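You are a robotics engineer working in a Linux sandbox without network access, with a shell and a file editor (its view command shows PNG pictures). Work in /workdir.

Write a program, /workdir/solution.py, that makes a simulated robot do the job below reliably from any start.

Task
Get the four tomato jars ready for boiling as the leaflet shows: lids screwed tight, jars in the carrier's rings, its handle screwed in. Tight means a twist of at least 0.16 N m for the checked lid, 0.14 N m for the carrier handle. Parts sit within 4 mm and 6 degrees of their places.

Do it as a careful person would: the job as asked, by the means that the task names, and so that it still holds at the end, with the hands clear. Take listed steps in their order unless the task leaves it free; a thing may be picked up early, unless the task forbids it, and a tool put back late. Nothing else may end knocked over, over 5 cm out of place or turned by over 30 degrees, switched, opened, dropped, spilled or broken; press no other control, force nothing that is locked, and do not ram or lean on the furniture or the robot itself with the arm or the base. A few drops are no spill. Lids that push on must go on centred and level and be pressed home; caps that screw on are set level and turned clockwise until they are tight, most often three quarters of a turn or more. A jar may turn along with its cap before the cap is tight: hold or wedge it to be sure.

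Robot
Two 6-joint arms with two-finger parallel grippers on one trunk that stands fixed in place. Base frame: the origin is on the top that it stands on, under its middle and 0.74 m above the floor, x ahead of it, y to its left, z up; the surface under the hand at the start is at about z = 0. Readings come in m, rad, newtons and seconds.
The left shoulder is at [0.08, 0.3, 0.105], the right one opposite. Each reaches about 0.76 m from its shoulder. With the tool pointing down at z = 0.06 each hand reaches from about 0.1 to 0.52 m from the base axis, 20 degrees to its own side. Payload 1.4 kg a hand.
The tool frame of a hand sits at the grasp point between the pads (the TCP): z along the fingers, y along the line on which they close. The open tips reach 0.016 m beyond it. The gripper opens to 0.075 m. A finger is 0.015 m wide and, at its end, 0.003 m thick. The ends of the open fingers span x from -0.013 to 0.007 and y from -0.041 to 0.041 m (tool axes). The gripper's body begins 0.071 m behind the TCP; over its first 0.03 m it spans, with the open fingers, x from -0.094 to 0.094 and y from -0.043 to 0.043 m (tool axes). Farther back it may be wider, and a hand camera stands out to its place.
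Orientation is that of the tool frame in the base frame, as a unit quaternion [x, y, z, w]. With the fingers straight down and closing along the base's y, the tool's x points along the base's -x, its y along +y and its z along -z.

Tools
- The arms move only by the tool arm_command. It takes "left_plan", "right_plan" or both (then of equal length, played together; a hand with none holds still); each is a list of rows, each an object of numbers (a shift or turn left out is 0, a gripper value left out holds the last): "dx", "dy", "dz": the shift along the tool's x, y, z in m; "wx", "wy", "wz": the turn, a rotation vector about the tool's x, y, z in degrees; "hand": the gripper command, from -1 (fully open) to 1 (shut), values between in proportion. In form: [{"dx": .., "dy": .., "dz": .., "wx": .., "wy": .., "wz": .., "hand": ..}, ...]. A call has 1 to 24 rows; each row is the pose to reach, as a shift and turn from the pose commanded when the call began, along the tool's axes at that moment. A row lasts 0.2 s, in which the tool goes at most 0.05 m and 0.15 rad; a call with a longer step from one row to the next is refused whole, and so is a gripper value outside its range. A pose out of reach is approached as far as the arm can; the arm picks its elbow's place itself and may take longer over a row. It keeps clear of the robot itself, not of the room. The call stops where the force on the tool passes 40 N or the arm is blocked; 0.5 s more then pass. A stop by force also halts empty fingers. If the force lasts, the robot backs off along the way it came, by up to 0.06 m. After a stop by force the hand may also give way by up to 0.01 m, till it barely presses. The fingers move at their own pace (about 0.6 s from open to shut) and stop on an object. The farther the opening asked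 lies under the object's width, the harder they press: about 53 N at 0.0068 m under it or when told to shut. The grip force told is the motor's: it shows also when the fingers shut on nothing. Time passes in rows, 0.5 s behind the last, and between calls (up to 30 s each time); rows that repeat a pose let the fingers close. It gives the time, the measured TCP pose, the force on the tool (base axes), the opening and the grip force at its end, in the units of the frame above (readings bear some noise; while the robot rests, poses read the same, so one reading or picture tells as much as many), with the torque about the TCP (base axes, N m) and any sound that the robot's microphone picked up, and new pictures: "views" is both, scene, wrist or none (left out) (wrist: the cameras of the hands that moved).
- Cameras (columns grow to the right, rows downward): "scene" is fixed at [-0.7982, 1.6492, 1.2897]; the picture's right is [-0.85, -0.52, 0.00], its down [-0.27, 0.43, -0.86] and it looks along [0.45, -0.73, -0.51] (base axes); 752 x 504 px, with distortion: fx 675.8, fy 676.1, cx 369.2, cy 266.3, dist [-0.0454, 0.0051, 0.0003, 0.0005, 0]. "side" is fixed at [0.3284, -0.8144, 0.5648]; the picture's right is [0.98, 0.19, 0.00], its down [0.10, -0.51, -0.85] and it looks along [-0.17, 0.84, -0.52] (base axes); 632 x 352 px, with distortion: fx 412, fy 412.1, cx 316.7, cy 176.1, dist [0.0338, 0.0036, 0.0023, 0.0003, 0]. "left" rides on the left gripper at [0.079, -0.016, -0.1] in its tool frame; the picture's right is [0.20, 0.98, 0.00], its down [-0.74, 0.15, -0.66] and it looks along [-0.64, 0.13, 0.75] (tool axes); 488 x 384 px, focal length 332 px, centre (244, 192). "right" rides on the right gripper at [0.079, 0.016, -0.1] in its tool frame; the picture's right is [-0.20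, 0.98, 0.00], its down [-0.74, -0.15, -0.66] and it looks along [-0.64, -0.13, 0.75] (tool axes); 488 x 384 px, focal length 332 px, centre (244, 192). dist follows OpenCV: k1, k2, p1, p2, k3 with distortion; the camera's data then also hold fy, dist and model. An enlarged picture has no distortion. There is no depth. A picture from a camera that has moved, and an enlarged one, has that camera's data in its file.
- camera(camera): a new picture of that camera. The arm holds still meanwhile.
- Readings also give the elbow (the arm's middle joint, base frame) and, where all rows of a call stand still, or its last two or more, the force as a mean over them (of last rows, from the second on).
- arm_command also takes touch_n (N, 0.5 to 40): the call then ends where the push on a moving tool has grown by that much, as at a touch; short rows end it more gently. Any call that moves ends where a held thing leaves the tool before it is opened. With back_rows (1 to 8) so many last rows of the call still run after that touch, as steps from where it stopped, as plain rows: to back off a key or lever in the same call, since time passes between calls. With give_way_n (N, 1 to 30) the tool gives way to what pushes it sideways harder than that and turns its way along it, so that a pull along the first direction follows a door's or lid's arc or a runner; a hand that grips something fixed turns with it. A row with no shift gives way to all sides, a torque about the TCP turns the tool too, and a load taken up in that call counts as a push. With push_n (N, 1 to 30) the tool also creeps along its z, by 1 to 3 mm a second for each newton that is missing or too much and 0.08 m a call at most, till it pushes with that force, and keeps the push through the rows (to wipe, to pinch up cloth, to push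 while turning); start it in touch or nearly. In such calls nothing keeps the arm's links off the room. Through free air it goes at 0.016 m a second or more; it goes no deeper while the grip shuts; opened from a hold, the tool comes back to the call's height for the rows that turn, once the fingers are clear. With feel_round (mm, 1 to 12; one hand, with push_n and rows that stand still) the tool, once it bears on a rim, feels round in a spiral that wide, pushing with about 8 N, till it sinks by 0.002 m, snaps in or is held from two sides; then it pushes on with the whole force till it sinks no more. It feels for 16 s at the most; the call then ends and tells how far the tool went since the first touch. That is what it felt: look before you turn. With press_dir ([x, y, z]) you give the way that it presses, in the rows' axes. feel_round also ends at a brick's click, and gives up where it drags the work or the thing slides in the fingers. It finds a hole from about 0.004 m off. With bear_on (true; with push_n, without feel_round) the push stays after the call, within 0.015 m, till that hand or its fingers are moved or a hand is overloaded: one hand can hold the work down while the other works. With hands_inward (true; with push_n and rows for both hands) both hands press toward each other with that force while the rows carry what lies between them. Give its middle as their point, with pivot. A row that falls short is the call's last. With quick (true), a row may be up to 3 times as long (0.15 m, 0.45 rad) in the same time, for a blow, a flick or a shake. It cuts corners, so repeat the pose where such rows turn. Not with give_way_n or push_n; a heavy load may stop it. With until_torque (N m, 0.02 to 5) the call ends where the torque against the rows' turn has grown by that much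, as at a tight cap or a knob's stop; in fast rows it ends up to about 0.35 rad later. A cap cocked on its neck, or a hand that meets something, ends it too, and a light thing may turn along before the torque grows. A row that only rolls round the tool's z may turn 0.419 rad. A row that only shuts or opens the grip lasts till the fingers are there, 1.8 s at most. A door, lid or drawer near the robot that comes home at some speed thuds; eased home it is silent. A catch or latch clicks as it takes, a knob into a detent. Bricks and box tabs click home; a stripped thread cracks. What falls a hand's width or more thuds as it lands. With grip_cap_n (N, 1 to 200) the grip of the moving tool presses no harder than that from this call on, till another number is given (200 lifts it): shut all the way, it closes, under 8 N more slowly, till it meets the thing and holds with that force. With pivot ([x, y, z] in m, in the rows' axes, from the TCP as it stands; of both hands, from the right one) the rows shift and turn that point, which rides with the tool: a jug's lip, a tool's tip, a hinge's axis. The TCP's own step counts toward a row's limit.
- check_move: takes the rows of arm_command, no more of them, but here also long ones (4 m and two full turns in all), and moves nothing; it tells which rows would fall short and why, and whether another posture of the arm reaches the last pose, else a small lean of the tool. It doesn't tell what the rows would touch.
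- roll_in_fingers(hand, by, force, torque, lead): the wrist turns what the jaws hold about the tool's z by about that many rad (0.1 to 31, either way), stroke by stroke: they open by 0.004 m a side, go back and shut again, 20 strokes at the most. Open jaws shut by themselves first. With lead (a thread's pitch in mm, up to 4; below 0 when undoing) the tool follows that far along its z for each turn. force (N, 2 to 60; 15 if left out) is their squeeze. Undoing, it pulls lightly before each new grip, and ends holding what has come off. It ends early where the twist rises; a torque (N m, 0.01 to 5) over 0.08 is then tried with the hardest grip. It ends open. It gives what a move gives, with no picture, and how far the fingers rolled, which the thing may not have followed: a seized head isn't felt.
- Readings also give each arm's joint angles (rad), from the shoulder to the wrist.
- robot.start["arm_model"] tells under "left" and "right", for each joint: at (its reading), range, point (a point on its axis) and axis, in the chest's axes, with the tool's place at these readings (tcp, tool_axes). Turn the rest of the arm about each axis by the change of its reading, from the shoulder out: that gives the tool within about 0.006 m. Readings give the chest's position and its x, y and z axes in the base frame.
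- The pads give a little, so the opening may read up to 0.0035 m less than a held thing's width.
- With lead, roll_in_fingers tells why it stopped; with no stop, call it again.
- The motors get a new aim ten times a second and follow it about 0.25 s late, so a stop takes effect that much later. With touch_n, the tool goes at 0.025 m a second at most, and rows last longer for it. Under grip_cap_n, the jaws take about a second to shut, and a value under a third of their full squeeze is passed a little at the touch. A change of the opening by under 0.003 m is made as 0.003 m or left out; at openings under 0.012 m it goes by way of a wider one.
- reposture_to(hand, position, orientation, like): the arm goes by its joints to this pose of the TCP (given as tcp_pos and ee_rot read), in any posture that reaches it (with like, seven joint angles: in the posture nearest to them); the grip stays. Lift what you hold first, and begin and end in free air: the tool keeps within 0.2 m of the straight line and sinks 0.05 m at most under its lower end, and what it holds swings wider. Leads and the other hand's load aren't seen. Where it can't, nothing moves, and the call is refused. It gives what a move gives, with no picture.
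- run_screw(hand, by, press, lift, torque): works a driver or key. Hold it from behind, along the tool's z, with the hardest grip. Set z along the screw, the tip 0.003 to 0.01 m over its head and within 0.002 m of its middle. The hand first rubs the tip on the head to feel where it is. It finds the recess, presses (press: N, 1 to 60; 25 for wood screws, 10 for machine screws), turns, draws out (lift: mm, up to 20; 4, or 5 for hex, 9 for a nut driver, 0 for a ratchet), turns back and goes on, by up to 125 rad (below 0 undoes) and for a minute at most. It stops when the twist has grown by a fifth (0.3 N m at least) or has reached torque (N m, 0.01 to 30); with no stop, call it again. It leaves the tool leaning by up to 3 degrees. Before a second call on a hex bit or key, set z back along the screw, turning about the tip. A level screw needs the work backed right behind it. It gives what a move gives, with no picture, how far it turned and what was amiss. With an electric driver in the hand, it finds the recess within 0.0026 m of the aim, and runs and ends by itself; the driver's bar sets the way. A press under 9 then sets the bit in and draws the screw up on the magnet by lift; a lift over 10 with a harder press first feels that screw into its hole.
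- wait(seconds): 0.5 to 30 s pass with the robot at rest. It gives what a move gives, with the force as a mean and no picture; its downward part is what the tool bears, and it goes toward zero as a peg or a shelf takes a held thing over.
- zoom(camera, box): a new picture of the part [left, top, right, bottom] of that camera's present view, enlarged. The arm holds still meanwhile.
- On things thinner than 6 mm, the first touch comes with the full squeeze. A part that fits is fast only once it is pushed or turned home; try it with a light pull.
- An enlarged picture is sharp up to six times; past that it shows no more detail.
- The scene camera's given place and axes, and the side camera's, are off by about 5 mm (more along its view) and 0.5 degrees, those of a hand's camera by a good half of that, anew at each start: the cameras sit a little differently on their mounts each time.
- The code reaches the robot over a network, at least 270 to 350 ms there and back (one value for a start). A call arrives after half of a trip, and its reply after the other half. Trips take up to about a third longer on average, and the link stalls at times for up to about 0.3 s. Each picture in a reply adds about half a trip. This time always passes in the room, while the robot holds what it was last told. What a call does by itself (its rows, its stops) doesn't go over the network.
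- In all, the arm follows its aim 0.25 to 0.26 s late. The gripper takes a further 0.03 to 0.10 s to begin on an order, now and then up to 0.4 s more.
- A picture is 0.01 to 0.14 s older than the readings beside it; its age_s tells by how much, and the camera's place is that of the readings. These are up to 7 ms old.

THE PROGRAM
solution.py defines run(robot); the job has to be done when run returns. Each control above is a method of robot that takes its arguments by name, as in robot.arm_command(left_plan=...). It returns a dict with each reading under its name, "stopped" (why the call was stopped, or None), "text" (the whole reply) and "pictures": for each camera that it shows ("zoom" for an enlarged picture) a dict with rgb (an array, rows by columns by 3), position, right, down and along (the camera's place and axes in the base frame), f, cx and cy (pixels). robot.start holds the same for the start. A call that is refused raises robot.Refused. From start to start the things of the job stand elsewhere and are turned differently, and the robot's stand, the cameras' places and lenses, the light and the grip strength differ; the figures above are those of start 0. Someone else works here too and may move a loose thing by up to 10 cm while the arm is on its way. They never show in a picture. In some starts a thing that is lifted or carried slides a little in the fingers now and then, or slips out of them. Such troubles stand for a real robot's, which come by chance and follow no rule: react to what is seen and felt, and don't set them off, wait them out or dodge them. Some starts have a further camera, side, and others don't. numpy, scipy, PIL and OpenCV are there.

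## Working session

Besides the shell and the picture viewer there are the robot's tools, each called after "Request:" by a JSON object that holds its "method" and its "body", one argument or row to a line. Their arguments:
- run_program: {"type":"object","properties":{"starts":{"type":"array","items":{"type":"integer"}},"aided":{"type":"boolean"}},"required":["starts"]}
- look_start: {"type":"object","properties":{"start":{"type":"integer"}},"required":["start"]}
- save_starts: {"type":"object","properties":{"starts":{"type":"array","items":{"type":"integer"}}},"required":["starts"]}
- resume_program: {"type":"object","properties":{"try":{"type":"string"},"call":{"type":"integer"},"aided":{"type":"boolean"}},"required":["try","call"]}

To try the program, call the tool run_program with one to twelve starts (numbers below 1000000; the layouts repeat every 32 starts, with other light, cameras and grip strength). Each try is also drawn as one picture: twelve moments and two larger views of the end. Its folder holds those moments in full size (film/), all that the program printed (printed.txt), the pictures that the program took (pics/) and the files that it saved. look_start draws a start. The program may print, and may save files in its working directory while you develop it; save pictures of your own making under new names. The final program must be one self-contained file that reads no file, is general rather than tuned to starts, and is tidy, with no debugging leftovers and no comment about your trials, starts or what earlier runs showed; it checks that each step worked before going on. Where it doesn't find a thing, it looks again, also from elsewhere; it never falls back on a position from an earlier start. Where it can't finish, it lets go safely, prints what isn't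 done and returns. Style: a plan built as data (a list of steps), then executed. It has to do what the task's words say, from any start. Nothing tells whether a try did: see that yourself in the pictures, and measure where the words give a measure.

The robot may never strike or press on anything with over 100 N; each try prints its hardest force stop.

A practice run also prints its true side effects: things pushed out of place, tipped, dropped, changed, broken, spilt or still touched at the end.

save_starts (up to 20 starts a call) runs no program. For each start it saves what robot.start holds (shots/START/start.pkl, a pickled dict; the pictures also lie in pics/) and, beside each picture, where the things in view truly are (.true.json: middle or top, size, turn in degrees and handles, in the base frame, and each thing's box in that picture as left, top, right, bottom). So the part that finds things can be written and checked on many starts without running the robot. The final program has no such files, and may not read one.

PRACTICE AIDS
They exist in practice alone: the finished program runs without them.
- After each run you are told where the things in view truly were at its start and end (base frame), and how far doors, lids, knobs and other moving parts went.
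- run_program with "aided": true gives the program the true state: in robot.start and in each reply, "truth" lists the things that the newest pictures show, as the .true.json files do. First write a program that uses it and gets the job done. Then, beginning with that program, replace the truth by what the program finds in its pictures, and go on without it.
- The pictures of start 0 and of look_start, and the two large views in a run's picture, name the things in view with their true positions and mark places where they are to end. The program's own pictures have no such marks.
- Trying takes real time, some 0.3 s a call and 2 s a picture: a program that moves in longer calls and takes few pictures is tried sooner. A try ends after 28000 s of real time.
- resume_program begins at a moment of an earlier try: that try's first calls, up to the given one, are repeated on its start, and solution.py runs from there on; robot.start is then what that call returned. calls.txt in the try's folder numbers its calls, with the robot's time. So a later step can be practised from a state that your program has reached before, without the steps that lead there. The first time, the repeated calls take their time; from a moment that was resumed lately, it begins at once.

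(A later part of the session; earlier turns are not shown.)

```bash
cd /workdir && cat src/e_see.py src/f_find.py
```

```text
from d_calib import *  # DEV
# ---------------------------------------------------------------------------
# Colours
# ---------------------------------------------------------------------------


def ramp(value, zero, one):
    return np.clip((value - zero) / (one - zero), 0, 1)


def white_of(views):
    """A camera's colour cast, from the paper, the steel and the table's wood in its pictures."""
    pixels = np.vstack([view.rgb[::4, ::4].reshape(-1, 3) for view in views]).astype(float)
    pixels = pixels[(pixels.max(1) < 250) & (pixels.min(1) > 25)]
    blue = pixels[:, 2] / pixels.sum(1) * (pixels.min(1) > 110)
    white = np.array([1.04, 1.02, 0.94])
    if (blue > 0.28).sum() > 500:
        white = np.median(pixels[blue > np.percentile(blue[blue > 0.28], 40)], 0)
    r, g, b = (pixels / white).T
    wood = 3 * g - 2 * b - r > 0.05 * (r + g + b)
    if wood.sum() > 500:
        white[1] /= np.clip(np.percentile(((r + b) / (2 * g))[wood], 70), 0.95, 1.05)
    return white / white.mean()


class Tones:
    """How red, how like wood and how dark a view is at given pixels, and whether these are in sight."""

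    def __init__(self, view, pixels):
        flat = pixels.reshape(-1, pixels.shape[-2], 2)
        colour = sample(view.rgb, flat).reshape(pixels.shape[:-1] + (3,)) / view.arm.white.astype(np.float32)
        r, g, b = np.moveaxis(colour, -1, 0)
        total = r + g + b + 25
        self.red, self.wood = (r - 2 * g + b) / total, (3 * g - 2 * b - r) / total
        self.dark = np.log((3 * np.percentile(view.rgb[::16, ::16], 70) + 25) / total)
        self.free = sample(view.free, flat).reshape(total.shape) > 250


def plain(tones):
    return ramp(tones.wood, 0.075, 0.015)


def checked(tones):
    return ramp(tones.wood, 0.13, 0.02)


def tomato(tones):
    return ramp(tones.red, 0.0, 0.4)


def behind_glass(tones):
    return ramp(tones.wood, 0.05, -0.1)


def dark(tones):
    return ramp(tones.dark, 0.5, 1.3)


def black(tones):
    return (ramp(tones.wood, 0.09, 0.03) + dark(tones)) / 2


# ---------------------------------------------------------------------------
# Fitting outlines. A model lists cylinders along z: radius, low, high, colour.
# Without length it is a disc; with low above high, a disc sunk under a rim.
# ---------------------------------------------------------------------------

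LID_TOP = [(0.0249, LID_H / 2, LID_H / 2, checked)]
JAR_TOP = [(0.0212, JAR_H / 2, 0.0345, tomato)]
JAR_SIDE = [(0.024, -0.036, 0.024, behind_glass), (0.021, 0.024, 0.036, behind_glass)]
# Bare steel mirrors the table along its edges, so it looks thinner than it is.
HANDLE_SIDE = [(0.0152, 0.044, 0.068, black), (0.0033, -0.048, 0.040, plain), (0.0098, -0.069, -0.0525, plain)]
KNOB_TOP = [(0.0152, 0.044, 0.068, dark)]
STUD_END = [(0.003, PLATE_H - STUD_TOP, -0.0012, None), (0.002, 0, 0, None)]
SOCKET_END = [(0.0119, 0, 0.0147, None), (0.0119, 0.0147, 0.0147, None), (ROD_R, 0.02, 0.04, None)]


def outline(model, eye):
    """For each cylinder, the points of its outline from the eye, and the outline's direction there."""
    across = np.cross(Z, CIRCLE)
    for k, (radius, low, high, _) in enumerate(model):
        side = CIRCLE @ eye > radius
        if low >= high:
            shown = np.abs(CIRCLE @ eye - radius) * radius * (eye[2] - low) > (low - high) * norm(eye[:2]) ** 2 / 2
            shown &= eye[2] - low > 0.2 * norm(eye)
            yield (radius * CIRCLE + np.where(side, low, high)[:, None] * Z)[shown], across[shown]
            continue
        tops, bottoms = side != (eye[2] > high), side != (eye[2] < low)
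        step = 1 if radius > 0.02 else 2
        points = [(radius * CIRCLE[tops] + high * Z)[::step], (radius * CIRCLE[bottoms] + low * Z)[::step]]
        along = [across[tops][::step], across[bottoms][::step]]
        if norm(eye[:2]) > 1.2 * radius:
            heights = np.arange(low + 0.002, high, 0.004)[:, None] * Z
            for sign in (1, -1):
                a = np.arctan2(eye[1], eye[0]) + sign * np.arccos(radius / norm(eye[:2]))
                points.append(radius * rot(2, a)[:, 0] + heights)
                along.append(np.tile(Z, (len(heights), 1)))
        points, along = np.vstack(points), np.vstack(along)
        shown = np.ones(len(points), bool)
        rays = points[:, None] + unit(eye - points)[:, None] * np.arange(-0.15, 0.15, 0.003)[:, None]
        for other in model[:k] + model[k + 1:]:
            shown &= cylinder(pose(), *other[:3])(rays).min(1) > 0.001
        yield points[shown], along[shown]


def edges(view, model, T, shift, within):
    """Outline points in sight, their outward normals in the picture, how far out the edge lies, and if one does."""
    eye = apply(inv(T), view.T[:3, 3])
    scale = view.f / norm(eye)
    step = max(0.0004 * scale, 0.5)
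    half = int(max(within * scale, 1.5) / step + 1)
    offsets = np.arange(-half - 3, half + 3) * step + step / 2
    found = []
    for (points, along), (_, low, high, colour) in zip(outline(model, eye), model):
        if not len(points):
            continue
        pixels = view.project(apply(T, points))
        ways = unit(view.project(apply(T, points + 1e-4 * along)) - pixels)
        normals = ways[:, ::-1] * [1, -1]
        normals *= np.sign(((pixels - view.project(apply(T, (low + high) / 2 * Z))) * normals).sum(1))[:, None]
        lines = pixels[:, None] + shift[:2] + normals[:, None] * (offsets[:, None] + shift[2])
        tones = Tones(view, lines + ways[:, None] * np.array([-2, 0, 2])[:, None, None, None] * step)
        profile = colour(tones).mean(0)
        drop = ndimage.correlate1d(profile, np.array([2, 3, 3, -3, -3, -2]) / 8, axis=1)[:, 3:-2]
        drop *= ndimage.minimum_filter1d(tones.free.all(0), 6, axis=1)[:, 3:-2]
        at = np.clip((drop * (1 - 0.4 * np.linspace(-1, 1, 2 * half + 1) ** 2)).argmax(1), 1, 2 * half - 1)
        before, peak, after = (drop[np.arange(len(at)), at + k] for k in (-1, 0, 1))
        fine = np.clip((after - before) / np.maximum(4 * peak - 2 * before - 2 * after, 1e-3), -1, 1)
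        sight = tones.free[1, :, half:half + 6].all(1)
        found.append([part[sight] for part in (points, normals, (at - half + fine) * step, peak > 0.2)])
    return [np.concatenate(parts) for parts in zip(*found)] or [np.zeros((0, 3)), np.zeros((0, 2)), np.zeros(0), np.zeros(0, bool)]


def fit_outline(model, guess, views, spread, within=0.012, trust_last=False):
    """The pose whose outline best fits the edges in the views, with a share of fitting points for each view.

    spread is how far the guess may be off: level, in height, in heading (rad) and in slope (rad)."""
    T, shifts = guess, np.zeros((len(views), 3))
    level_axis = np.cross(Z, guess[:3, 2])
    axes = guess[:3, :3] if norm(level_axis) < 0.5 else frame(Z, guess[:3, 2])[:3, :3]
    moves = np.zeros((5, 6))
    moves[:3, :3], moves[3:, 3:] = np.diag(np.array(spread)[[0, 0, 1]]), (axes[:, :2] * spread[2:]).T
    loose = np.reshape([[0.003 * view.f, 0.003 * view.f, 0.35] for view in views], (-1, 3))
    if trust_last:
        loose[-1, :2] *= 0.1
    x = np.zeros(5 + loose.size)

    def posed(x):
        move = x[..., :5] @ moves
        return pose(guess[:3, 3] + move[..., :3], twist(move)[..., :3, :3] @ guess[:3, :3])
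    for within in np.maximum(within * np.array([1, 0.7, 0.45, 0.3, 0.2, 0.1, 0.1]), 0.002):
        rows, gaps, doubts, shares = [np.zeros((0, len(x)))], [[]], [[]], []
        nearby = posed(x[:5] + 1e-3 * np.eye(5))
        for k, view in enumerate(views):
            points, normals, gap, hit = edges(view, model, T, shifts[k], within)
            scale = view.f / norm(view.T[:3, 3] - T[:3, 3])
            shares.append(((hit & (np.abs(gap) < max(0.0012 * scale, 1.0))).sum(), len(hit)))
            change = view.project(apply(nearby, points[hit])) - view.project(apply(T, points[hit]))
            J = np.zeros((hit.sum(), len(x)))
            J[:, :5] = (change * normals[hit]).sum(-1).T / 1e-3
            J[:, 5 + 3 * k:8 + 3 * k] = np.column_stack([normals, np.ones(len(hit))])[hit] * loose[k]
            rows.append(J)
            gaps.append(gap[hit])
            doubts.append(np.full(hit.sum(), np.hypot(0.7, max(0.0005, within / 5) * scale)))
        J, gap, doubt = np.vstack(rows), np.concatenate(gaps), np.concatenate(doubts)
        step = np.zeros(len(x))
        for _ in range(5):
            weight = 1 / (doubt ** 2 + (gap - J @ step) ** 2)
            step = np.linalg.solve(J.T * weight @ J + np.eye(len(x)), J.T @ (weight * gap) - x)
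        x += step
        T, shifts = posed(x), x[5:].reshape(-1, 3) * loose
    return T, np.reshape(shares, (-1, 2))


def match_edges(view, model, near, reach, before=None):
    """Where, level with a near place, an upright model lies best on a picture's edges, and how well (up to 1).

    Edges that an earlier picture from the same place shows too do not count."""
    scale = view.f / norm(view.T[:3, 3] - near)

    def slopes(view):
        light = cv2.GaussianBlur(np.log(view.rgb.astype(np.float32).mean(-1) + 40), (0, 0), 0.0002 * scale)
        return np.dstack(np.gradient(light)[::-1]) * np.float32(0.001 * scale)
    slope = slopes(view)
    if before is not None:
        slope *= np.minimum(norm(slope - slopes(before)) / (norm(slope) + 1e-3), 1)[..., None]
    for step in (reach / 40, 0.00003):
        parts = [part for body in model for part in outline([body], view.T[:3, 3] - near)]
        points, along = (np.vstack(rows) for rows in zip(*parts))
        ways = unit(view.project(near + points + 1e-4 * along) - view.project(near + points))
        places = chart(near, 40 * step, step, near[2]).reshape(-1, 3)
        there = sample(slope, view.project(places[:, None] + points))
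        strength = np.abs((there * ways[:, ::-1] * [1, -1]).sum(-1)) - np.abs((there * ways).sum(-1))
        score = (strength / (norm(there) + 0.15)).mean(1)
        near = places[score.argmax()]
    return near, score.max()
from e_see import *  # DEV
# ---------------------------------------------------------------------------
# The kinds of parts, and finding them in pictures from above
# ---------------------------------------------------------------------------


class Kind:
    """Parts of one kind: how many, their weight (kg), and their shape as cylinders and as spheres."""

    def __init__(self, name, count, weight, body, spheres):
        self.name, self.count, self.weight, self.body = name, count, weight, body
        self.spheres = np.array(spheres, float)
        self.radius = max(radius for radius, _, _ in body)
        self.half = max(high for _, _, high in body)


JAR = Kind("jar", 4, 0.25, [(JAR_R, -JAR_H / 2, JAR_H / 2)],
           [(0, 0, z, 0.029) for z in (-0.013, 0.013)] + [(*(0.018 * p + z * Z), 0.012) for p in CIRCLE[::8] for z in (-0.031, 0.031)])
LID = Kind("lid", 4, 0.0, [(LID_R, -LID_H / 2, LID_H / 2)], [(*(0.018 * p), 0.011) for p in [0 * Z, *CIRCLE[::6]]])
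HANDLE = Kind("handle", 1, 0.08, [(KNOB_R, HANDLE_L / 2 - KNOB_L, HANDLE_L / 2), (ROD_R, -HANDLE_L / 2, HANDLE_L / 2),
                                  (SOCKET_R, -HANDLE_L / 2, SOCKET_L - HANDLE_L / 2)],
              [(0, 0, -0.06, 0.015), (0, 0, 0.055, 0.019)] + [(0, 0, z, 0.009) for z in (-0.036, -0.014, 0.008, 0.028)])


class Thing:
    """A part, with its middle and axis: toward a jar's mouth, a lid's top, the handle's knob."""

    def __init__(self, kind, T, views=()):
        self.kind, self.T, self.views = kind, T, list(views)
        self.seat = None
        self.turned, self.down, self.tight, self.mouth_seen = 0.0, False, False, False
        self.missed_at = None

    @property
    def at(self):
        return self.T[:3, 3]

    @property
    def upright(self):
        return self.T[2, 2] > 0.8

    @property
    def model(self):
        lying, standing = {JAR: (JAR_SIDE, JAR_TOP), LID: (LID_TOP, LID_TOP), HANDLE: (HANDLE_SIDE, KNOB_TOP)}[self.kind]
        return standing if self.upright else lying

    def spheres(self):
        return np.column_stack([apply(self.T, self.kind.spheres[:, :3]), self.kind.spheres[:, 3]])

    def shapes(self):
        return [cylinder(self.T, *part) for part in self.kind.body]

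    def gap_to(self, other):
        """The distance from its axis to another thing's surface."""
        axis = apply(self.T, np.linspace(-1, 1, 7)[:, None] * max(self.kind.half - 0.015, 0) * Z)
        return min(shape(axis).min() for shape in other.shapes())

    def in_sight(self, view):
        """The share of its outline that a view could show."""
        eye = apply(inv(self.T), view.T[:3, 3])
        points = apply(self.T, np.vstack([part for part, _ in outline(self.model, eye)]))
        return (sample(view.free, view.project(points)[None]) > 250).mean() if len(points) > 10 else 0.0

    def colouring(self, view):
        """How red and how dark its middle is in a view (the handle's knob); None if hidden."""
        radius, low, high, _ = self.model[0]
        eye = apply(inv(self.T), view.T[:3, 3])
        face = frame((low + high) / 2 * Z, eye if low < high else Z)
        tones = Tones(view, view.project(apply(self.T @ face, radius * CIRCLE * np.array([0.2, 0.45, 0.7])[:, None, None])))
        if tones.free.mean() < 0.3:
            return None
        red = tones.red[tones.free]
        return red.mean(), np.percentile(red, 15), np.median(tones.dark[tones.free]), plain(tones)[tones.free].mean()

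    def looks_right(self, view):
        seen = self.colouring(view)
        if seen is None:
            return False
        red, least_red, dark, bare = seen
        if self.kind is JAR:
            return least_red > 0.12 and red > 0.17 if self.upright else red > 0.045 and dark > -0.15
        if self.kind is LID:
            return bare > 0.7 and least_red < 0.1 and (red > 0.025 or dark < -0.1)
        return red < 0.05 and dark > 0.45


CELL = 0.003
CORNER = np.array([-0.06, -0.63])


class Chart:
    """The table from above at one height, merged from several views."""

    def __init__(self, views, height):
        x, y = np.meshgrid(CORNER[0] + CELL * np.arange(230), CORNER[1] + CELL * np.arange(440))
        self.points = np.stack([x, y, np.full_like(x, height)], -1)
        sums = np.zeros((6,) + x.shape, np.float32)
        for view in views:
            tones = Tones(view, view.project(self.points))
            way = view.T[:3, 3] - self.points
            weight = tones.free * way[..., 2] ** 2 / norm(way) ** 4
            board = ramp(tones.red, -0.012, -0.035) * ramp(tones.wood, 0.26, 0.2)
            for total, value in zip(sums, [plain(tones), ramp(tones.red, 0.02, 0.1), ramp(tones.red, 0.12, 0.25),
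                                           ramp(tones.dark, 0.5, 1.1), board, 1]):
                total += weight * value
        self.plain, self.reddish, self.red, self.dark, self.board = sums[:5] / (sums[5] + 0.05)
        self.known = sums[5] > 0.5

    def best(self, terms, headings, size):
        """For each cell the best score over the headings, and that heading.

        A term is a layer, a factor and a test of points in a template's frame; it adds the layer's mean there."""
        local = chart((0, 0), (size // CELL + 0.5) * CELL, CELL, 0.0) + [CELL / 2, CELL / 2, 0]
        score, heading = np.full(self.plain.shape, -9.0), np.zeros(self.plain.shape)
        for a in headings:
            x, y, _ = np.moveaxis(local @ rot(2, a), -1, 0)
            total = 0
            for layer, factor, test in terms:
                kernel = test(x, y).astype(np.float32)
                total = total + cv2.filter2D(layer, -1, factor * kernel / kernel.sum(), borderType=cv2.BORDER_CONSTANT)
            heading[total > score] = a
            score = np.maximum(score, total)
        return score, heading

    def search(self, terms, headings, size, least, apart, allowed=True, most=8):
        """Level poses of the best matches."""
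        score, heading = self.best(terms, headings, size)
        cells = list(zip(*peaks(score * allowed, int(apart / CELL) * 2 + 1, least)))[:most]
        return [pose(self.points[cell], rot(2, heading[cell])) for cell in cells]


def within_disc(inner, outer, at=0.0):
    return lambda x, y: (np.hypot(x - at, y) >= inner) & (np.hypot(x - at, y) < outer)


def within_box(half_x, half_y, at=0.0, band=None):
    def test(x, y):
        beyond = np.maximum(np.abs(x - at) - half_x, np.abs(y) - half_y)
        return beyond < 0 if band is None else (beyond > 0.002) & (beyond < band)
    return test


def find_leaflet(views):
    """The middle of the leaflet's front foot edge."""
    table = Chart(views, 0.0)
    paper = table.plain * (1 - table.dark)
    terms = [(paper, 1, within_box(0.009, 0.21, 0.009)), (paper, -0.7, within_box(0.006, 0.21, -0.006)),
             (paper, -0.3, lambda x, y: (np.abs(x - 0.006) < 0.009) & (np.abs(np.abs(y) - 0.225) < 0.015))]
    found = table.search(terms, rad(np.arange(-8, 9, 1)), 0.245, 0.35, 0.1, table.points[..., 0] > 0.35)
    return found[0] if found else None


def find_boards(views):
    table = Chart(views, BOARD_H)
    layer = np.maximum(table.board, table.plain * 0.5).astype(np.float32) - 0.5 * table.known.astype(np.float32)
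    terms = [(layer, 1, within_box(*BOARD_HALF)), (layer, -0.6, within_box(*BOARD_HALF, band=0.014)),
             (layer, 0.3, within_box(*(BOARD_HALF - 0.014), band=0.014))]
    return [laid_flat(T) for T in table.search(terms, rad(np.arange(-90, 90, 3)), 0.19, 0.13, 0.1, most=2)]


def find_trivet(views):
    table = Chart(views, TRIVET_H)
    iron = table.plain * ramp(table.dark, 0, 0.3)
    terms = [(iron, 1, within_box(0.02, TRIVET_HALF, 0.02)), (iron, -0.6, within_box(0.007, TRIVET_HALF, -0.007)),
             (iron, -0.4, lambda x, y: (np.abs(x - 0.02) < 0.02) & (np.abs(np.abs(y) - TRIVET_HALF - 0.007) < 0.007))]
    found = table.search(terms, [0], 0.1, 0.45, 0.1, table.points[..., 0] > 0.35, most=1)
    return [laid_flat(T) for T in found]


def find_full_carrier(views, like):
    """The carrier's pose by the tops of its four jars, turned much like before; None if they don't show."""
    tops = Chart(views, 0.087)
    layer = ramp(cv2.blur(tops.reddish, (5, 5)), 0, 0.3)
    terms = [(layer, factor, lambda x, y, test=test: test(np.abs(x) - RINGS[0, 0], np.abs(y) - RINGS[0, 1]))
             for factor, test in ((1, within_disc(0, 0.02)), (-0.7, within_disc(0.033, 0.04)))]
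    headings = np.arctan2(like[1, 0], like[0, 0]) + rad(np.arange(-24, 25, 3))
    found = tops.search(terms, headings, 0.09, 0.45, 0.1, norm(tops.points - like[:3, 3]) < 0.18, 1)
    return laid_flat(found[0]) if found else None


def candidates(views, allowed):
    """Things that the views may show, where a test of points allows them."""
    low, high = Chart(views, 0.022), Chart(views, 0.083)
    area = allowed(low.points)
    terms = [(high.red, 1, within_disc(0, 0.017)), (high.red, -0.5, within_disc(0.027, 0.036))]
    found = [Thing(JAR, pose([*T[:2, 3], 0.047])) for T in high.search(terms, [0], 0.04, 0.35, 0.025, area)]

    body = low.reddish * np.maximum(low.plain, 0.3)
    terms = [(body, 1, within_box(0.032, 0.02)), (body, -0.8, within_box(0.039, 0.027, band=0.012))]
    found += [Thing(JAR, frame([*T[:2, 3], 0.03], T[:3, 0]))
              for T in low.search(terms, rad(np.arange(0, 180, 10)), 0.07, 0.35, 0.035, area, 10)]

    face = low.plain * (1 - low.dark) * (0.6 + 0.4 * ramp(cv2.blur(low.reddish, (5, 5)), 0, 0.3))
    terms = [(face, 1, within_disc(0, 0.021)), (face, -0.8, within_disc(0.029, 0.038))]
    found += [Thing(LID, pose([*T[:2, 3], 0.014])) for T in low.search(terms, [0], 0.04, 0.25, 0.03, area, 12)]

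    steel = low.plain * (1 - low.reddish)
    terms = [(steel * low.dark, 0.5, within_disc(0, 0.011, 0.056)), (steel * low.dark, -0.5, within_disc(0.021, 0.028, 0.056)),
             (steel, 0.5, within_box(0.052, 0.003, -0.012)), (steel, -0.5, within_box(0.04, 0.008, -0.005, 0.008)),
             (steel, 0.15, within_disc(0, 0.009, -0.06))]
    return found + [Thing(HANDLE, frame([*T[:2, 3], 0.02], T[:3, 0]))
                    for T in low.search(terms, rad(np.arange(0, 360, 5)), 0.09, 0.2, 0.03, area, 4)]


def refit(thing, views, spread=None, within=0.012, trust_last=False):
    """Fit a thing to the views that could show it; returns those that do, and their share."""
    if spread is None:
        spread = [0.015, 0.006] + ([0.005, 0.005] if thing.kind is JAR and thing.upright else [0.25, 0.25])
    sight = [thing.in_sight(view) for view in views]
    views = [view for view, share in zip(views, sight) if share > 0.35]
    thing.T, counts = fit_outline(thing.model, thing.T, views, spread, within, trust_last)
    shares = counts[:, 0] / np.maximum(counts[:, 1], 1)
    good = [(view, share) for view, share in zip(views, shares)
            if share > (0.5 if thing.upright and thing.kind is not HANDLE else 0.3) and thing.looks_right(view)]
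    return [view for view, _ in good], sum(share for _, share in good) / (len(views) + 0.5)


def follow_up(thing, views, spread=None, within=0.006):
    """Move a thing to where the last of these views shows it; tells whether that one does."""
    guess = Thing(thing.kind, thing.T)
    shown = views[-1] in refit(guess, views, spread, within, True)[0]
    if shown:
        thing.T = guess.T
    return shown
```

```bash
cd /workdir && cat src/g_cell.py src/h_plan.py
```

```text
from f_find import *  # DEV
def trace(*words): pass  # DEV
# ---------------------------------------------------------------------------
# What is known of the table, and moving and looking about over it
# ---------------------------------------------------------------------------

PARK = np.array([-0.9, -0.6, 1.7, 1.45, 1.57, 0])
SURVEY = np.array([[-1.33, -0.68, 1.97, 1.41, 1.83, -1.48], [-0.56, -0.57, 1.98, 1.42, 2.14, -1.89],
                   [-1.22, -0.18, 1.71, 1.39, 0.71, 1.70], [-1.07, -0.67, 2.19, 1.27, 1.20, 1.86],
                   [-1.01, -0.58, 1.83, 1.33, 1.09, 1.33], [-0.08, -0.79, 2.16, 1.43, 1.20, 1.80],
                   [0.21, -0.20, 1.36, 1.43, 1.18, 1.78], [0.32, -0.32, 1.69, 1.43, 1.10, 1.72],
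                   [0.43, 0.21, 1.35, 1.44, 0.75, 1.77], [0.60, -0.66, 1.91, 1.30, 1.57, 1.60],
                   [0.93, -0.39, 1.70, 1.20, 1.45, 1.90]])
BODY = np.array([[*foot(hand)[:2], z, 0.042] for hand in SIDE for z in (0.02, 0.06, 0.1)] + [[0, 0, 0.03, 0.055]]
                + [[-0.28 * z, 0, 0.06 + z, 0.045] for z in np.arange(0, 0.3, 0.05)])
SKIM = 0.005  # flat supports count as this much lower, since fingertips have to come close to them


def robot_spheres(hand, q, width):
    centres, radii = arm_spheres(hand, q)
    tool = hand_spheres(hand, width)
    return np.column_stack([np.r_[centres, apply(forward(hand, q), tool[:, :3])], np.r_[radii, tool[:, 3]]])


class Cell:
    def __init__(self, robot):
        self.arms = [Arm(robot, hand) for hand in SIDE]
        self.carrier = self.leaflet = self.rings = None
        self.boards, self.trivets, self.things, self.misses = [], [], [], []
        self.mapped, self.surveys = False, 0
        self.rng = np.random.default_rng(0)

    def other(self, arm):
        return self.arms[arm is self.arms[0]]

    def nearer_arm(self, point):
        return min(self.arms, key=lambda arm: norm(point - foot(arm.hand)))

    def loose(self, kind):
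        return [thing for thing in self.things if thing.kind is kind and thing.seat is None]

    def seated(self, kind, seat):
        return next((thing for thing in self.things if thing.kind is kind and thing.seat == seat), None)

    def empty_rings(self):
        return self.rings[[self.seated(JAR, k) is None for k in range(len(RINGS))]]

    def move_carrier(self, carrier):
        for thing in self.things:
            if thing.seat is not None:
                thing.T = pose(apply(carrier @ inv(self.carrier), thing.at))
        self.carrier = carrier

    def carrier_in(self, view):
        """The carrier's pose as the holes of its empty rings show it, and how many more of them show than fail to."""
        for thing in self.things:
            view.hide(thing.spheres())
        carrier, hits, misses = track_carrier(view, self.carrier, self.empty_rings())
        return carrier, hits - misses

    @contextlib.contextmanager
    def risking(self, T):
        """Remember a tool pose if the work there goes wrong."""
        try:
            yield
        except Trouble:
            self.misses.append(T)
            raise

    def bad_luck(self, T):
        """A cost for tool poses like those at which something went wrong."""
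        return sum(3 * ramp(norm(T[:, :3, 3] - miss[:3, 3]), 0.03, 0.01) * ramp(norm((T - miss)[:, :3, :2]).sum(1), 0.8, 0.3)
                   for miss in self.misses) + np.zeros(len(T))

    def supports(self):
        return [level(-SKIM)] + [box(T, [*-BOARD_HALF, -0.1], [*BOARD_HALF, BOARD_H - SKIM]) for T in self.boards]

    def obstacles(self, skip=()):
        front, half = (pose(0.44 * X), 0.4) if self.leaflet is None else (self.leaflet, 0.22)
        shapes = MAST + [box(front @ pose(-0.003 * X, rot(1, 0.45)), [0, -half, -0.1], [0.3, half, 0.3])]
        shapes += [box(T, [0, -TRIVET_HALF, 0], [0.18, TRIVET_HALF, TRIVET_H]) for T in self.trivets]
        shapes += [cylinder(T @ pose(PEG_AT * X), 0.003, 0, 0.022) for T in self.boards if T[1, 3] < self.carrier[1, 3]]
        if self.carrier is not None:
            shapes += [cylinder(self.carrier, PLATE_R, -0.1, PLATE_H - SKIM)]
            shapes += [cylinder(self.carrier @ pose(ring), RING_R - 0.002, 0, RING_TOP - 0.002) for ring in RINGS]
        return shapes + [shape for thing in self.things if thing not in skip for shape in thing.shapes()]

    def shapes(self, arm, skip=(), parked=False):
        """All that an arm has to keep clear of; until the table is mapped, that is the whole height of a jar."""
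        other = self.other(arm)
        spheres = robot_spheres(other.hand, PARK if parked else other.q, other.width)
        spheres[3:13, 3] += 0.02
        shapes = [balls(spheres), cylinder(pose(foot(other.hand)), 0.065, -0.1, 0.04)]
        if not self.mapped:
            shapes.append(lambda p: np.maximum(p[..., 2] - 0.1, 0.135 - norm(p[..., :2] - foot(arm.hand)[:2])))
        return shapes + self.supports() + self.obstacles([*skip, arm.held and arm.held.thing])

    def go(self, arm, goal, width=None, margin=0.022):
        """Move an arm, with what it holds, to these joint angles; an empty hand goes to this width."""
        width = None if arm.held else width
        if np.abs(arm.q - goal).max() < 0.02 and width is None:
            return
        load = arm.held.grip.carrying(arm.held.thing.kind) if arm.held else NOTHING
        space = Space(arm, self.shapes(arm) + [level(0.012)], max(arm.width, width or 0), load)
        for margin in margin + np.array([0, 0.02, 0.04]):
            way = space.route(arm.q, goal, margin, self.rng) or space.route(arm.q, goal, 0.01, self.rng)
            if way and arm.follow(way, grip=None if width is None else 1 - 2 * width / OPENING):
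                return
        raise Trouble(f"found no free way for the {arm.hand} arm")

    def park(self, arm):
        if np.abs(arm.q - PARK).max() > 0.15:
            self.go(arm, PARK, OPENING)

    def view(self, arm, at=None, radius=0.0):
        view = arm.look(at, radius)
        other = self.other(arm)
        view.hide(np.vstack([BODY, robot_spheres(arm.hand, arm.q, arm.width)[8:13], robot_spheres(other.hand, other.q, other.width)]))
        return view

    def viewpoints(self, arm, point, distances, slants):
        """Joint angles from which the camera has a point in the free part of its picture, and its places."""
        round_ = rad(np.arange(0, 360, 15))
        side, slant, distance, roll = grid(round_, slants, distances, round_)
        cameras = pose(point) @ turn(2, side) @ turn(1, np.pi - slant) @ pose(-distance[:, None] * Z) @ turn(2, roll - side)
        q, slack = arm.reach(cameras @ turn(0, -0.25) @ inv(arm.mount))
        return q[slack > 0.06], cameras[slack > 0.06, :3, 3]

    def vantage(self, arm, point, top, distances, slants, shapes, screens, dislike=lambda ways: 0):
        """Joint angles, clear of the shapes, from which to see a point, with no screen before its top; or None."""
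        q, eyes = self.viewpoints(arm, point, distances, slants)
        if arm.held or not len(q):
            return None
        sight = top + unit(eyes - top)[:, None] * np.arange(0.03, min(distances), 0.015)[:, None]
        cost = norm((q - arm.q) * [1, 1, 1, 0.7, 0.7, 0.4]) + 8 * norm(eyes - point) + dislike(unit(eyes - point))
        cost += 10 * ramp(np.minimum.reduce([shape(sight).min(1) for shape in screens]), 0.025, 0) ** 2
        space = Space(arm, shapes + [level(0.03)])
        for part in np.array_split(q[np.argsort(cost + self.rng.uniform(0, 0.2, len(q)))], len(q) // 200 + 1):
            free = part[space.clearance(part) > 0.02]
            if len(free):
                return free[0]
        return None

    def look_at(self, arm, thing, dislike=lambda ways: 0, slants=(0.15, 0.35, 0.55), wide=False):
        """A picture of a thing, by this arm if it can; dislike rates the directions from the thing to the camera."""
        top = thing.at + thing.upright * thing.kind.half * Z
        below = [other for other in self.things if other is thing or other.seat is not None and other.seat == thing.seat]
        screens = self.obstacles(below) + [cylinder(pose(foot(hand)), 0.045, -0.1, 0.04) for hand in SIDE]
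        for arm, distances in itertools.product((arm, self.other(arm)), [(0.28, 0.31) if wide else (0.19, 0.24, 0.3), (0.33, 0.38)]):
            q = self.vantage(arm, thing.at, top, distances, slants, self.shapes(arm, parked=True), screens, dislike)
            if q is not None:
                self.park(self.other(arm))
                self.go(arm, q, OPENING)
                return self.view(arm, None if wide else thing.at, thing.kind.half + 0.05)
        raise Trouble(f"found no place from which to see the {thing.kind.name}")

    def inspect(self, arm, thing, tries=2):
        """Fit a thing to close pictures from two sides; tells whether it is there."""
        views, good = [], []
        telling = np.eye(3) if thing.upright else thing.T[:3, :2]
        while len(good) < 2 and len(views) < tries + len(good):
            seen = np.reshape([view.T[:3, 3] - thing.at for view in views], (-1, 1, 3)) @ telling
            views.append(self.look_at(arm, thing, lambda ways: 4 * ramp(angle(ways @ telling, seen), 0.6, 0.2).sum(0)))
            if len(views) > 1:
                guess = Thing(thing.kind, thing.T)
                good, score = refit(guess, views)
                trace("inspect", guess, len(views), len(good), round(score, 2))  # DEV
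        if len(good) < 2:
            return False
        thing.T, thing.views = guess.T, good
        if thing.kind is JAR and not thing.upright and not thing.mouth_seen:
            self.find_mouth(arm, thing)
        return True

    def find_mouth(self, arm, jar):
        """Look at one end of a lying jar: the tomato shows bright only through its mouth."""
        axis = jar.T[:3, 2]
        view = self.look_at(arm, jar, lambda ways: 8 * ramp(np.abs(ways @ axis), 0.7, 0.4), (0.55, 0.75, 0.95))
        facing = unit(view.T[:3, 3] - jar.at) @ axis
        if abs(facing) < 0.45:
            return
        axis = axis * np.sign(facing)
        end = apply(frame(jar.at, axis), CIRCLE * np.array([0.004, 0.008, 0.012])[:, None, None] + 0.036 * Z)
        red = np.percentile(Tones(view, view.project(end)).red, 60)
        jar.T, jar.mouth_seen = frame(jar.at, axis if red > 0.25 else -axis), True
        jar.views = refit(jar, jar.views + [view], within=0.008)[0]
        trace("mouth", jar, round(float(red), 2), round(float(unit(view.T[:3, 3] - jar.at) @ axis), 2))  # DEV

    def survey(self, shaken=0.0):
        """Pictures of the whole table from both arms; shaken moves the places that they are taken from."""
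        views, self.surveys = [], self.surveys + 1
        for arm in self.arms:
            self.park(self.other(arm))
            space = Space(arm, self.shapes(arm))
            for q in np.clip(SURVEY + self.rng.normal(0, shaken, SURVEY.shape), Q_MIN + 0.08, Q_MAX - 0.08):
                if space.clearance(q)[0] > 0.015:
                    self.go(arm, q, OPENING, 0.03)
                    views.append(self.view(arm))
        return views

    def calibrate_arms(self, sightings):
        """Show each camera the empty carrier in many more postures, and fit the arms' errors."""
        centre, taken = self.carrier[:3, 3], []
        for arm in self.arms[::-1]:
            self.park(self.other(arm))
            q = self.viewpoints(arm, centre, (0.27, 0.32, 0.38), (0.1, 0.3, 0.5, 0.65))[0]
            q = q[Space(arm, self.shapes(arm)).clearance(q) > 0.03]
            chosen, apart = [], q[:, 5] + 9
            while len(chosen) < min(8, len(q)):
                chosen.append(q[apart.argmax()])
                apart = np.minimum(apart, norm((q - chosen[-1]) * [1, 1, 1, 1, 1, 0.5]))
            for goal in sorted(chosen, key=lambda q: -q[5]):
                self.go(arm, goal, margin=0.025)
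                taken += filter(None, [sight_carrier(self.view(arm, centre, 0.115), centre)])
        self.carrier, agreeing = calibrate(self.arms, sightings + taken, self.carrier)
        trace("calibrated", len(sightings), len(taken), len(agreeing))  # DEV
        if min(sum(sighting.view.arm is arm for sighting in agreeing) for arm in self.arms) < 4:
            raise Trouble("saw the carrier too seldom to calibrate the arms")
        if len(agreeing) < len(sightings + taken) - 2:
            raise Trouble("the pictures of the carrier do not agree")

    def take_stock(self, views, likely):
        """Find the loose parts anew, also at likely places; doubtful ones get a close look. Tells whether all are known."""
        def allowed(points):
            local = apply(inv(self.leaflet), points.reshape(-1, 3)).reshape(points.shape)
            return ((local[..., 0] < 0) | (np.abs(local[..., 1]) > 0.23)) & (points[..., 0] < 0.6)

        def wanted(thing):
            return (sum(other.kind is thing.kind for other in self.things) < thing.kind.count
                    and all(thing.gap_to(other) > 0.4 * min(thing.kind.radius, thing.kind.half) for other in self.things))
        self.things = [thing for thing in self.things if thing.seat is not None]
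        found = [(refit(thing, views)[1], thing) for thing in candidates(views, allowed) + [Thing(*pair) for pair in likely]]
        for score, thing in sorted(found, key=lambda pair: -pair[0]):
            if score > 0.1 and wanted(thing) and (score > 0.55 or self.inspect(self.nearer_arm(thing.at), thing) and wanted(thing)):
                self.things.append(thing)
                trace("found", thing, round(score, 2))  # DEV
        return len(self.things) == JAR.count + LID.count + HANDLE.count
from g_cell import *  # DEV
# ---------------------------------------------------------------------------
# Grips, and choosing which arm takes a part how, and where to
# ---------------------------------------------------------------------------


class Grip:
    """The tool's pose on a part, up to a turn about the part's axis, with its cost at any place and at a seat."""

    def __init__(self, lean, height, depth, width, back, cost=0.0, seat_cost=np.inf, play=0.016):
        self.T = pose(height * Z) @ turn(1, np.pi - rad(lean)) @ pose([0.003, 0, -depth])
        self.height, self.width, self.back, self.cost, self.seat_cost = height, width, back, cost, seat_cost
        self.opening = width + play

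    def carrying(self, kind):
        return np.column_stack([apply(inv(self.T), kind.spheres[:, :3]), kind.spheres[:, 3]])

    def as_it_lies(self, T):
        """This grip on a part seen at T in the tool's frame; the pads centre it between them."""
        axis = T[:3, 2] * [1, 0, 1]
        middle = apply(T, self.height * Z) * [1, 0, 1] - self.height * unit(axis)
        grip = copy.copy(self)
        grip.T = inv(pose(middle, rot(1, np.arctan2(axis[0], axis[2]))))
        return grip


class Held:
    def __init__(self, thing, grip):
        self.thing, self.grip = thing, grip


GRIPS = {
    JAR: [Grip(lean, 0.014, 0, 2 * JAR_R, 0.06, abs(lean) / 200, (lean / 32) ** 2) for lean in (0, 10, -10, 20, -20, 30, 38, 45)]
    + [Grip(lean, 0.008, 0, 2 * JAR_R, 0.055, 0.25) for lean in (-35, 50, 55, 60, -48, -55)]
    + [Grip(sign * lean, 0, 0, 2 * JAR_R, 0.055, 0.1) for lean in (70, 90, 110, 125, 135) for sign in (1, -1)],
    LID: [Grip(lean, 0.008 * abs(np.sin(rad(lean))), 0.0125, 2 * LID_R, 0.035, (lean / 45) ** 2, (lean / 26) ** 2)
          for lean in (0, 10, -10, 20, -20, 30, -30, 40, -38)],
    HANDLE: [Grip(lean, 0.057, 0.005, 2 * KNOB_R, 0.04, 0.1, 0.0) for lean in (48, 56, 64, 72, 80, 90, -48, -56)]
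    + [Grip(sign * lean, 0.012, 0.009, 2 * ROD_R, 0.04, 0.1) for lean in (55, 72, 90, 108, 125) for sign in (1, -1)],
}
CRAMPED_GRIPS = {
    JAR: [Grip(lean, 0.018, 0, 2 * JAR_R, 0.06, 0.8, (lean / 32) ** 2, 0.009) for lean in range(-30, 50, 10)]
    + [Grip(sign * lean, height, depth, 2 * JAR_R, 0.05, 0.6 + 20 * abs(height), play=0.01) for sign in (1, -1)
       for lean in (50, 60, 75, 90, 105, 120, 130) for height in (-0.02, -0.01, 0, 0.01, 0.017) for depth in (0, 0.008)],
    LID: [Grip(lean, 0.008 * abs(np.sin(rad(lean))), 0.0135, 2 * LID_R, 0.03, 0.8 + (lean / 45) ** 2, (lean / 26) ** 2, 0.008)
          for lean in range(-40, 45, 5)],
    HANDLE: [Grip(sign * lean, height, 0.01, 2 * ROD_R, 0.04, 0.6, play=0.012)
             for sign in (1, -1) for lean in (50, 70, 90, 110, 130) for height in (-0.025, -0.005, 0.025)],
}
# Grips for turning, and for holding a jar still in its ring with fingertips that reach just past its axis.
LID_TURNS = [Grip(lean, 0.002, 0.0112, 2 * LID_R, 0.025, (lean / 40) ** 2, play=0.012)
             for lean in (0, 8, -8, 15, -15, 22, 30, -30, 38, 45, 52)]
KNOB_TURNS = [Grip(lean, 0.058, 0.004, 2 * KNOB_R, 0.03, (lean / 30) ** 2) for lean in (0, 10, 20, 30, 40, 50)]
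PINCHES = [Grip(lean, height - short / np.tan(rad(abs(lean))), TIP + short / np.sin(rad(abs(lean))), 2 * JAR_R, 0.035,
                (66 - abs(lean)) / 50 + (lean > 0) + cost, play=0.009)
           for lean in (-38, -45, -52, -59, -66, 52, 59, 66) for height in (-0.007, 0.002, 0.01, 0.015)
           for past, cost in ((0.006, 0), (0.002, 2), (-0.002, 6)) for short in [0.01 * np.cos(rad(lean)) - past]]
AROUND = turn(2, rad(np.arange(0, 360, 7.5)))
LIFT = 0.04
RELAY_COST = 2.0


def lifted(T, by):
    """Poses higher by this much; close to an arm's foot, whose shoulder overhangs, also farther from it."""
    away = (T[..., :3, 3] - np.where(T[..., 1:2, 3] > 0, foot("left"), foot("right"))) * [1, 1, 0]
    return pose(by * Z + np.minimum(by, LIFT) * ramp(norm(away), 0.15, 0.12)[..., None] * unit(away)) @ T


def holds(cell, arm, thing, places, grip, rise=LIFT):
    """For each place of a part, the best tool pose of a grip and its cost.

    The open hand has to get there along its fingers, and the part has to be able to rise from there.
    A plan keeps some room to spare, since the part will not sit in the fingers quite as planned."""
    least_slack, least_clear = (0.01, 0.001) if arm.held else (0.035, 0.004)
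    T = (places[:, None] @ AROUND @ grip.T).reshape(-1, 4, 4)
    cost = np.where((T[:, 2, 2] < 0.1) & (np.abs(T[:, 2, 1]) < 0.45), grip.cost + 2 * np.abs(T[:, 2, 1]) ** 2, np.inf)
    shapes = cell.shapes(arm, [thing], parked=True)
    empty, loaded = Space(arm, shapes, grip.opening), Space(arm, shapes, grip.width, grip.carrying(thing.kind))
    stages = [(T, empty), (backed(T, grip.back), empty), (lifted(T, rise), loaded)]
    for poses, _ in stages:
        live = np.isfinite(cost)
        slack = arm.reach(poses[live])[1]
        cost[live] += np.where(slack > least_slack, 0.15 * ramp(slack, 0.25, 0.03), np.inf)
    for poses, space in stages:
        live = np.isfinite(cost)
        if live.any():
            clear = space.clearance(inverse(arm.hand, poses[live])[0])
            cost[live] += np.where(clear > least_clear, 0.65 * ramp(clear, 0.014, 0.001), np.inf)
    cost = (cost + cell.bad_luck(T)).reshape(len(places), -1)
    best = cost.argmin(1) + len(AROUND) * np.arange(len(places))
    return T[best], cost.min(1)


def free_places(cell, thing, upright, most):
    """Poses at which a part could rest on the table or a board, well clear of all else."""
    kind = thing.kind
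    sides = [T[1, 3] for T in cell.boards] + [cell.carrier[1, 3]]
    x, y, heading = grid(np.arange(0.12, 0.45, 0.025), np.arange(min(sides) - 0.08, max(sides) + 0.08, 0.025),
                         [0] if upright else rad(np.arange(0, 360, 20)))
    height = kind.half if upright else (kind.body[0][0] + kind.body[-1][0]) / 2
    slope = 0 if upright else np.pi / 2 - (kind.body[0][0] - kind.body[-1][0]) / (1.6 * kind.half)
    T = pose(np.column_stack([x, y, np.full(len(x), height)])) @ turn(2, heading) @ turn(1, slope)
    centres, radii = apply(T, kind.spheres[:, :3]), kind.spheres[:, 3]
    shapes = cell.obstacles([thing]) + [cylinder(pose(foot(hand)), 0.09, -0.2, 0) for hand in SIDE]
    shapes.append(cylinder(cell.carrier, PLATE_R + 0.01, 0, 0.2))
    good = np.minimum.reduce([(shape(centres) - radii).min(1) for shape in shapes]) > 0.015
    for board in cell.boards:
        outside = box(board, [*-BOARD_HALF, -1], [*BOARD_HALF, 1])(centres)
        on = (outside + radii).max(1) < -0.003
        good &= on | ((outside - radii).min(1) > 0.01)
        T[on, 2, 3] += BOARD_H
    return cell.rng.permutation(T[good])[:most]


def first_move(cell, thing, goals, rise=LIFT, seat=True):
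    """The cheapest way to bring a part to one of the goals, putting it down twice at most on the way.

    Returns its cost, and the arm, grip and place of its first move; the place is None for a goal."""
    def costs(ways, places, rise=LIFT):
        return np.array([holds(cell, arm, thing, places, grip, rise)[1] for arm, grip in ways]).T
    ways = list(itertools.product(cell.arms, GRIPS[thing.kind]))
    start = costs(ways, thing.T[None])[0]
    if start.min() > 0.7:
        more = list(itertools.product(cell.arms, CRAMPED_GRIPS[thing.kind]))
        cramped = costs(more, thing.T[None])[0]
        keep = [k for k in np.argsort(cramped)[:10] if np.isfinite(cramped[k])]
        ways, start = ways + [more[k] for k in keep], np.r_[start, cramped[keep]]
    end = costs(ways, goals, rise).min(0) + [grip.seat_cost if seat else 0 for _, grip in ways]
    direct = start + end + 2 * RELAY_COST * (seat and thing.kind is JAR and not thing.upright)
    best = direct.min(), *ways[direct.argmin()], None
    places, table = np.zeros((0, 4, 4)), np.zeros((0, len(ways)))
    useful = [k for k in range(len(ways)) if np.isfinite(min(start[k], end[k]))]
    for upright, most, enough in ((True, 60, 1.4 * RELAY_COST), (False, 150, 2.4 * RELAY_COST)):
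        if best[0] < enough or thing.kind is (HANDLE if upright else LID) or np.isinf(max(start.min(), end.min())):
            continue
        more = free_places(cell, thing, upright, most)
        if not len(more):
            continue
        part = np.full((len(more), len(ways)), np.inf)
        tried = range(len(ways)) if thing.kind is JAR and not thing.upright else useful
        part[:, tried] = costs([ways[k] for k in tried], more)
        places, table = np.r_[places, more], np.r_[table, part]
        onward = (table + end).min(1) + RELAY_COST
        onward = np.minimum(onward, (table + (table + onward[:, None]).min(0)).min(1) + RELAY_COST)
        total = start + table + onward[:, None]
        place, way = np.unravel_index(total.argmin(), total.shape)
        if total.min() < best[0]:
            best = total.min(), *ways[way], places[place]
    return best


class Round:
    """The poses of one arm in one grip all round an upright part, clockwise, with their clearance."""
    STEP = np.pi / 32

    def __init__(self, cell, thing, arm, grip):
        self.arm, self.grip = arm, grip
        self.T = pose(thing.at) @ turn(2, -self.STEP * np.arange(64)) @ grip.T
        stack = [other for other in cell.things if other.seat == thing.seat]
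        space = Space(arm, cell.shapes(arm, stack, parked=True), grip.opening)
        self.q, clear = zip(space.rate(raised(self.T, -0.003), 0.04), space.rate(backed(self.T, grip.back), 0.02))
        self.clear, self.cost = np.minimum(*clear), grip.cost + cell.bad_luck(self.T)

    def best_stroke(self, enough, other=None):
        """The cost of its handiest stroke, clear of the other arm's shape, and its arm, grip, first pose and length."""
        clear, live = self.clear.copy(), self.clear > 0.004
        if other is not None and live.any():
            space = Space(self.arm, [other], self.grip.opening)
            clear[live] = np.minimum(clear[live], np.minimum(*(space.clearance(q[live]) for q in self.q)) + 0.005)
        ahead = clear[(np.arange(64)[:, None] + np.arange(enough + 1)) % 64]
        usable = np.cumprod(ahead > 0.004, 1)
        steps = usable.sum(1) - 1
        cramped = 2 * (usable * ramp(ahead, 0.014, 0.004)).sum(1) / np.maximum(steps + 1, 1)
        cost = np.where(steps > 2, 2 * enough / np.maximum(steps, 1) - 2, np.inf) + self.cost + cramped
        return cost.min(), (self.arm, self.grip, self.T[cost.argmin()], steps[cost.argmin()] * self.STEP)


def plan_strokes(cell, thing, grips):
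    """The arm, grip, first pose and length (rad) of the strokes with which to screw a part down."""
    cost, strokes = min((Round(cell, thing, arm, grip).best_stroke(22) for arm in cell.arms for grip in grips),
                        key=lambda pair: pair[0])
    if np.isinf(cost):
        raise Trouble(f"no arm has room to turn the {thing.kind.name}")
    return strokes


def plan_held_strokes(cell, lid, jar):
    """The arm, grip and pose with which to hold a jar still, and the strokes of the other arm on its lid."""
    pinches = [(around.cost[k] + ramp(around.clear[k], 0.012, 0.003), around, k)
               for around in (Round(cell, jar, arm, grip) for arm in cell.arms for grip in PINCHES)
               for k in np.nonzero(around.clear > 0.003)[0]]
    turns = [Round(cell, lid, arm, grip) for arm in cell.arms for grip in LID_TURNS]
    least, best = np.inf, None
    for cost, pinch, k in sorted(pinches, key=lambda entry: entry[0]):
        if cost > least - 0.3:
            break
        other = balls(robot_spheres(pinch.arm.hand, inverse(pinch.arm.hand, pinch.T[k])[0], pinch.grip.opening))
        for around in turns:
            if around.arm is not pinch.arm and cost + around.grip.cost < least:
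                more, strokes = around.best_stroke(6, other)
                if cost + more < least:
                    least, best = cost + more, ((pinch.arm, pinch.grip, pinch.T[k]), strokes)
    if best is None:
        raise Trouble("the hands have no room to hold the jar and turn its lid")
    trace("turning", round(least, 2), len(pinches))  # DEV
    return best
```

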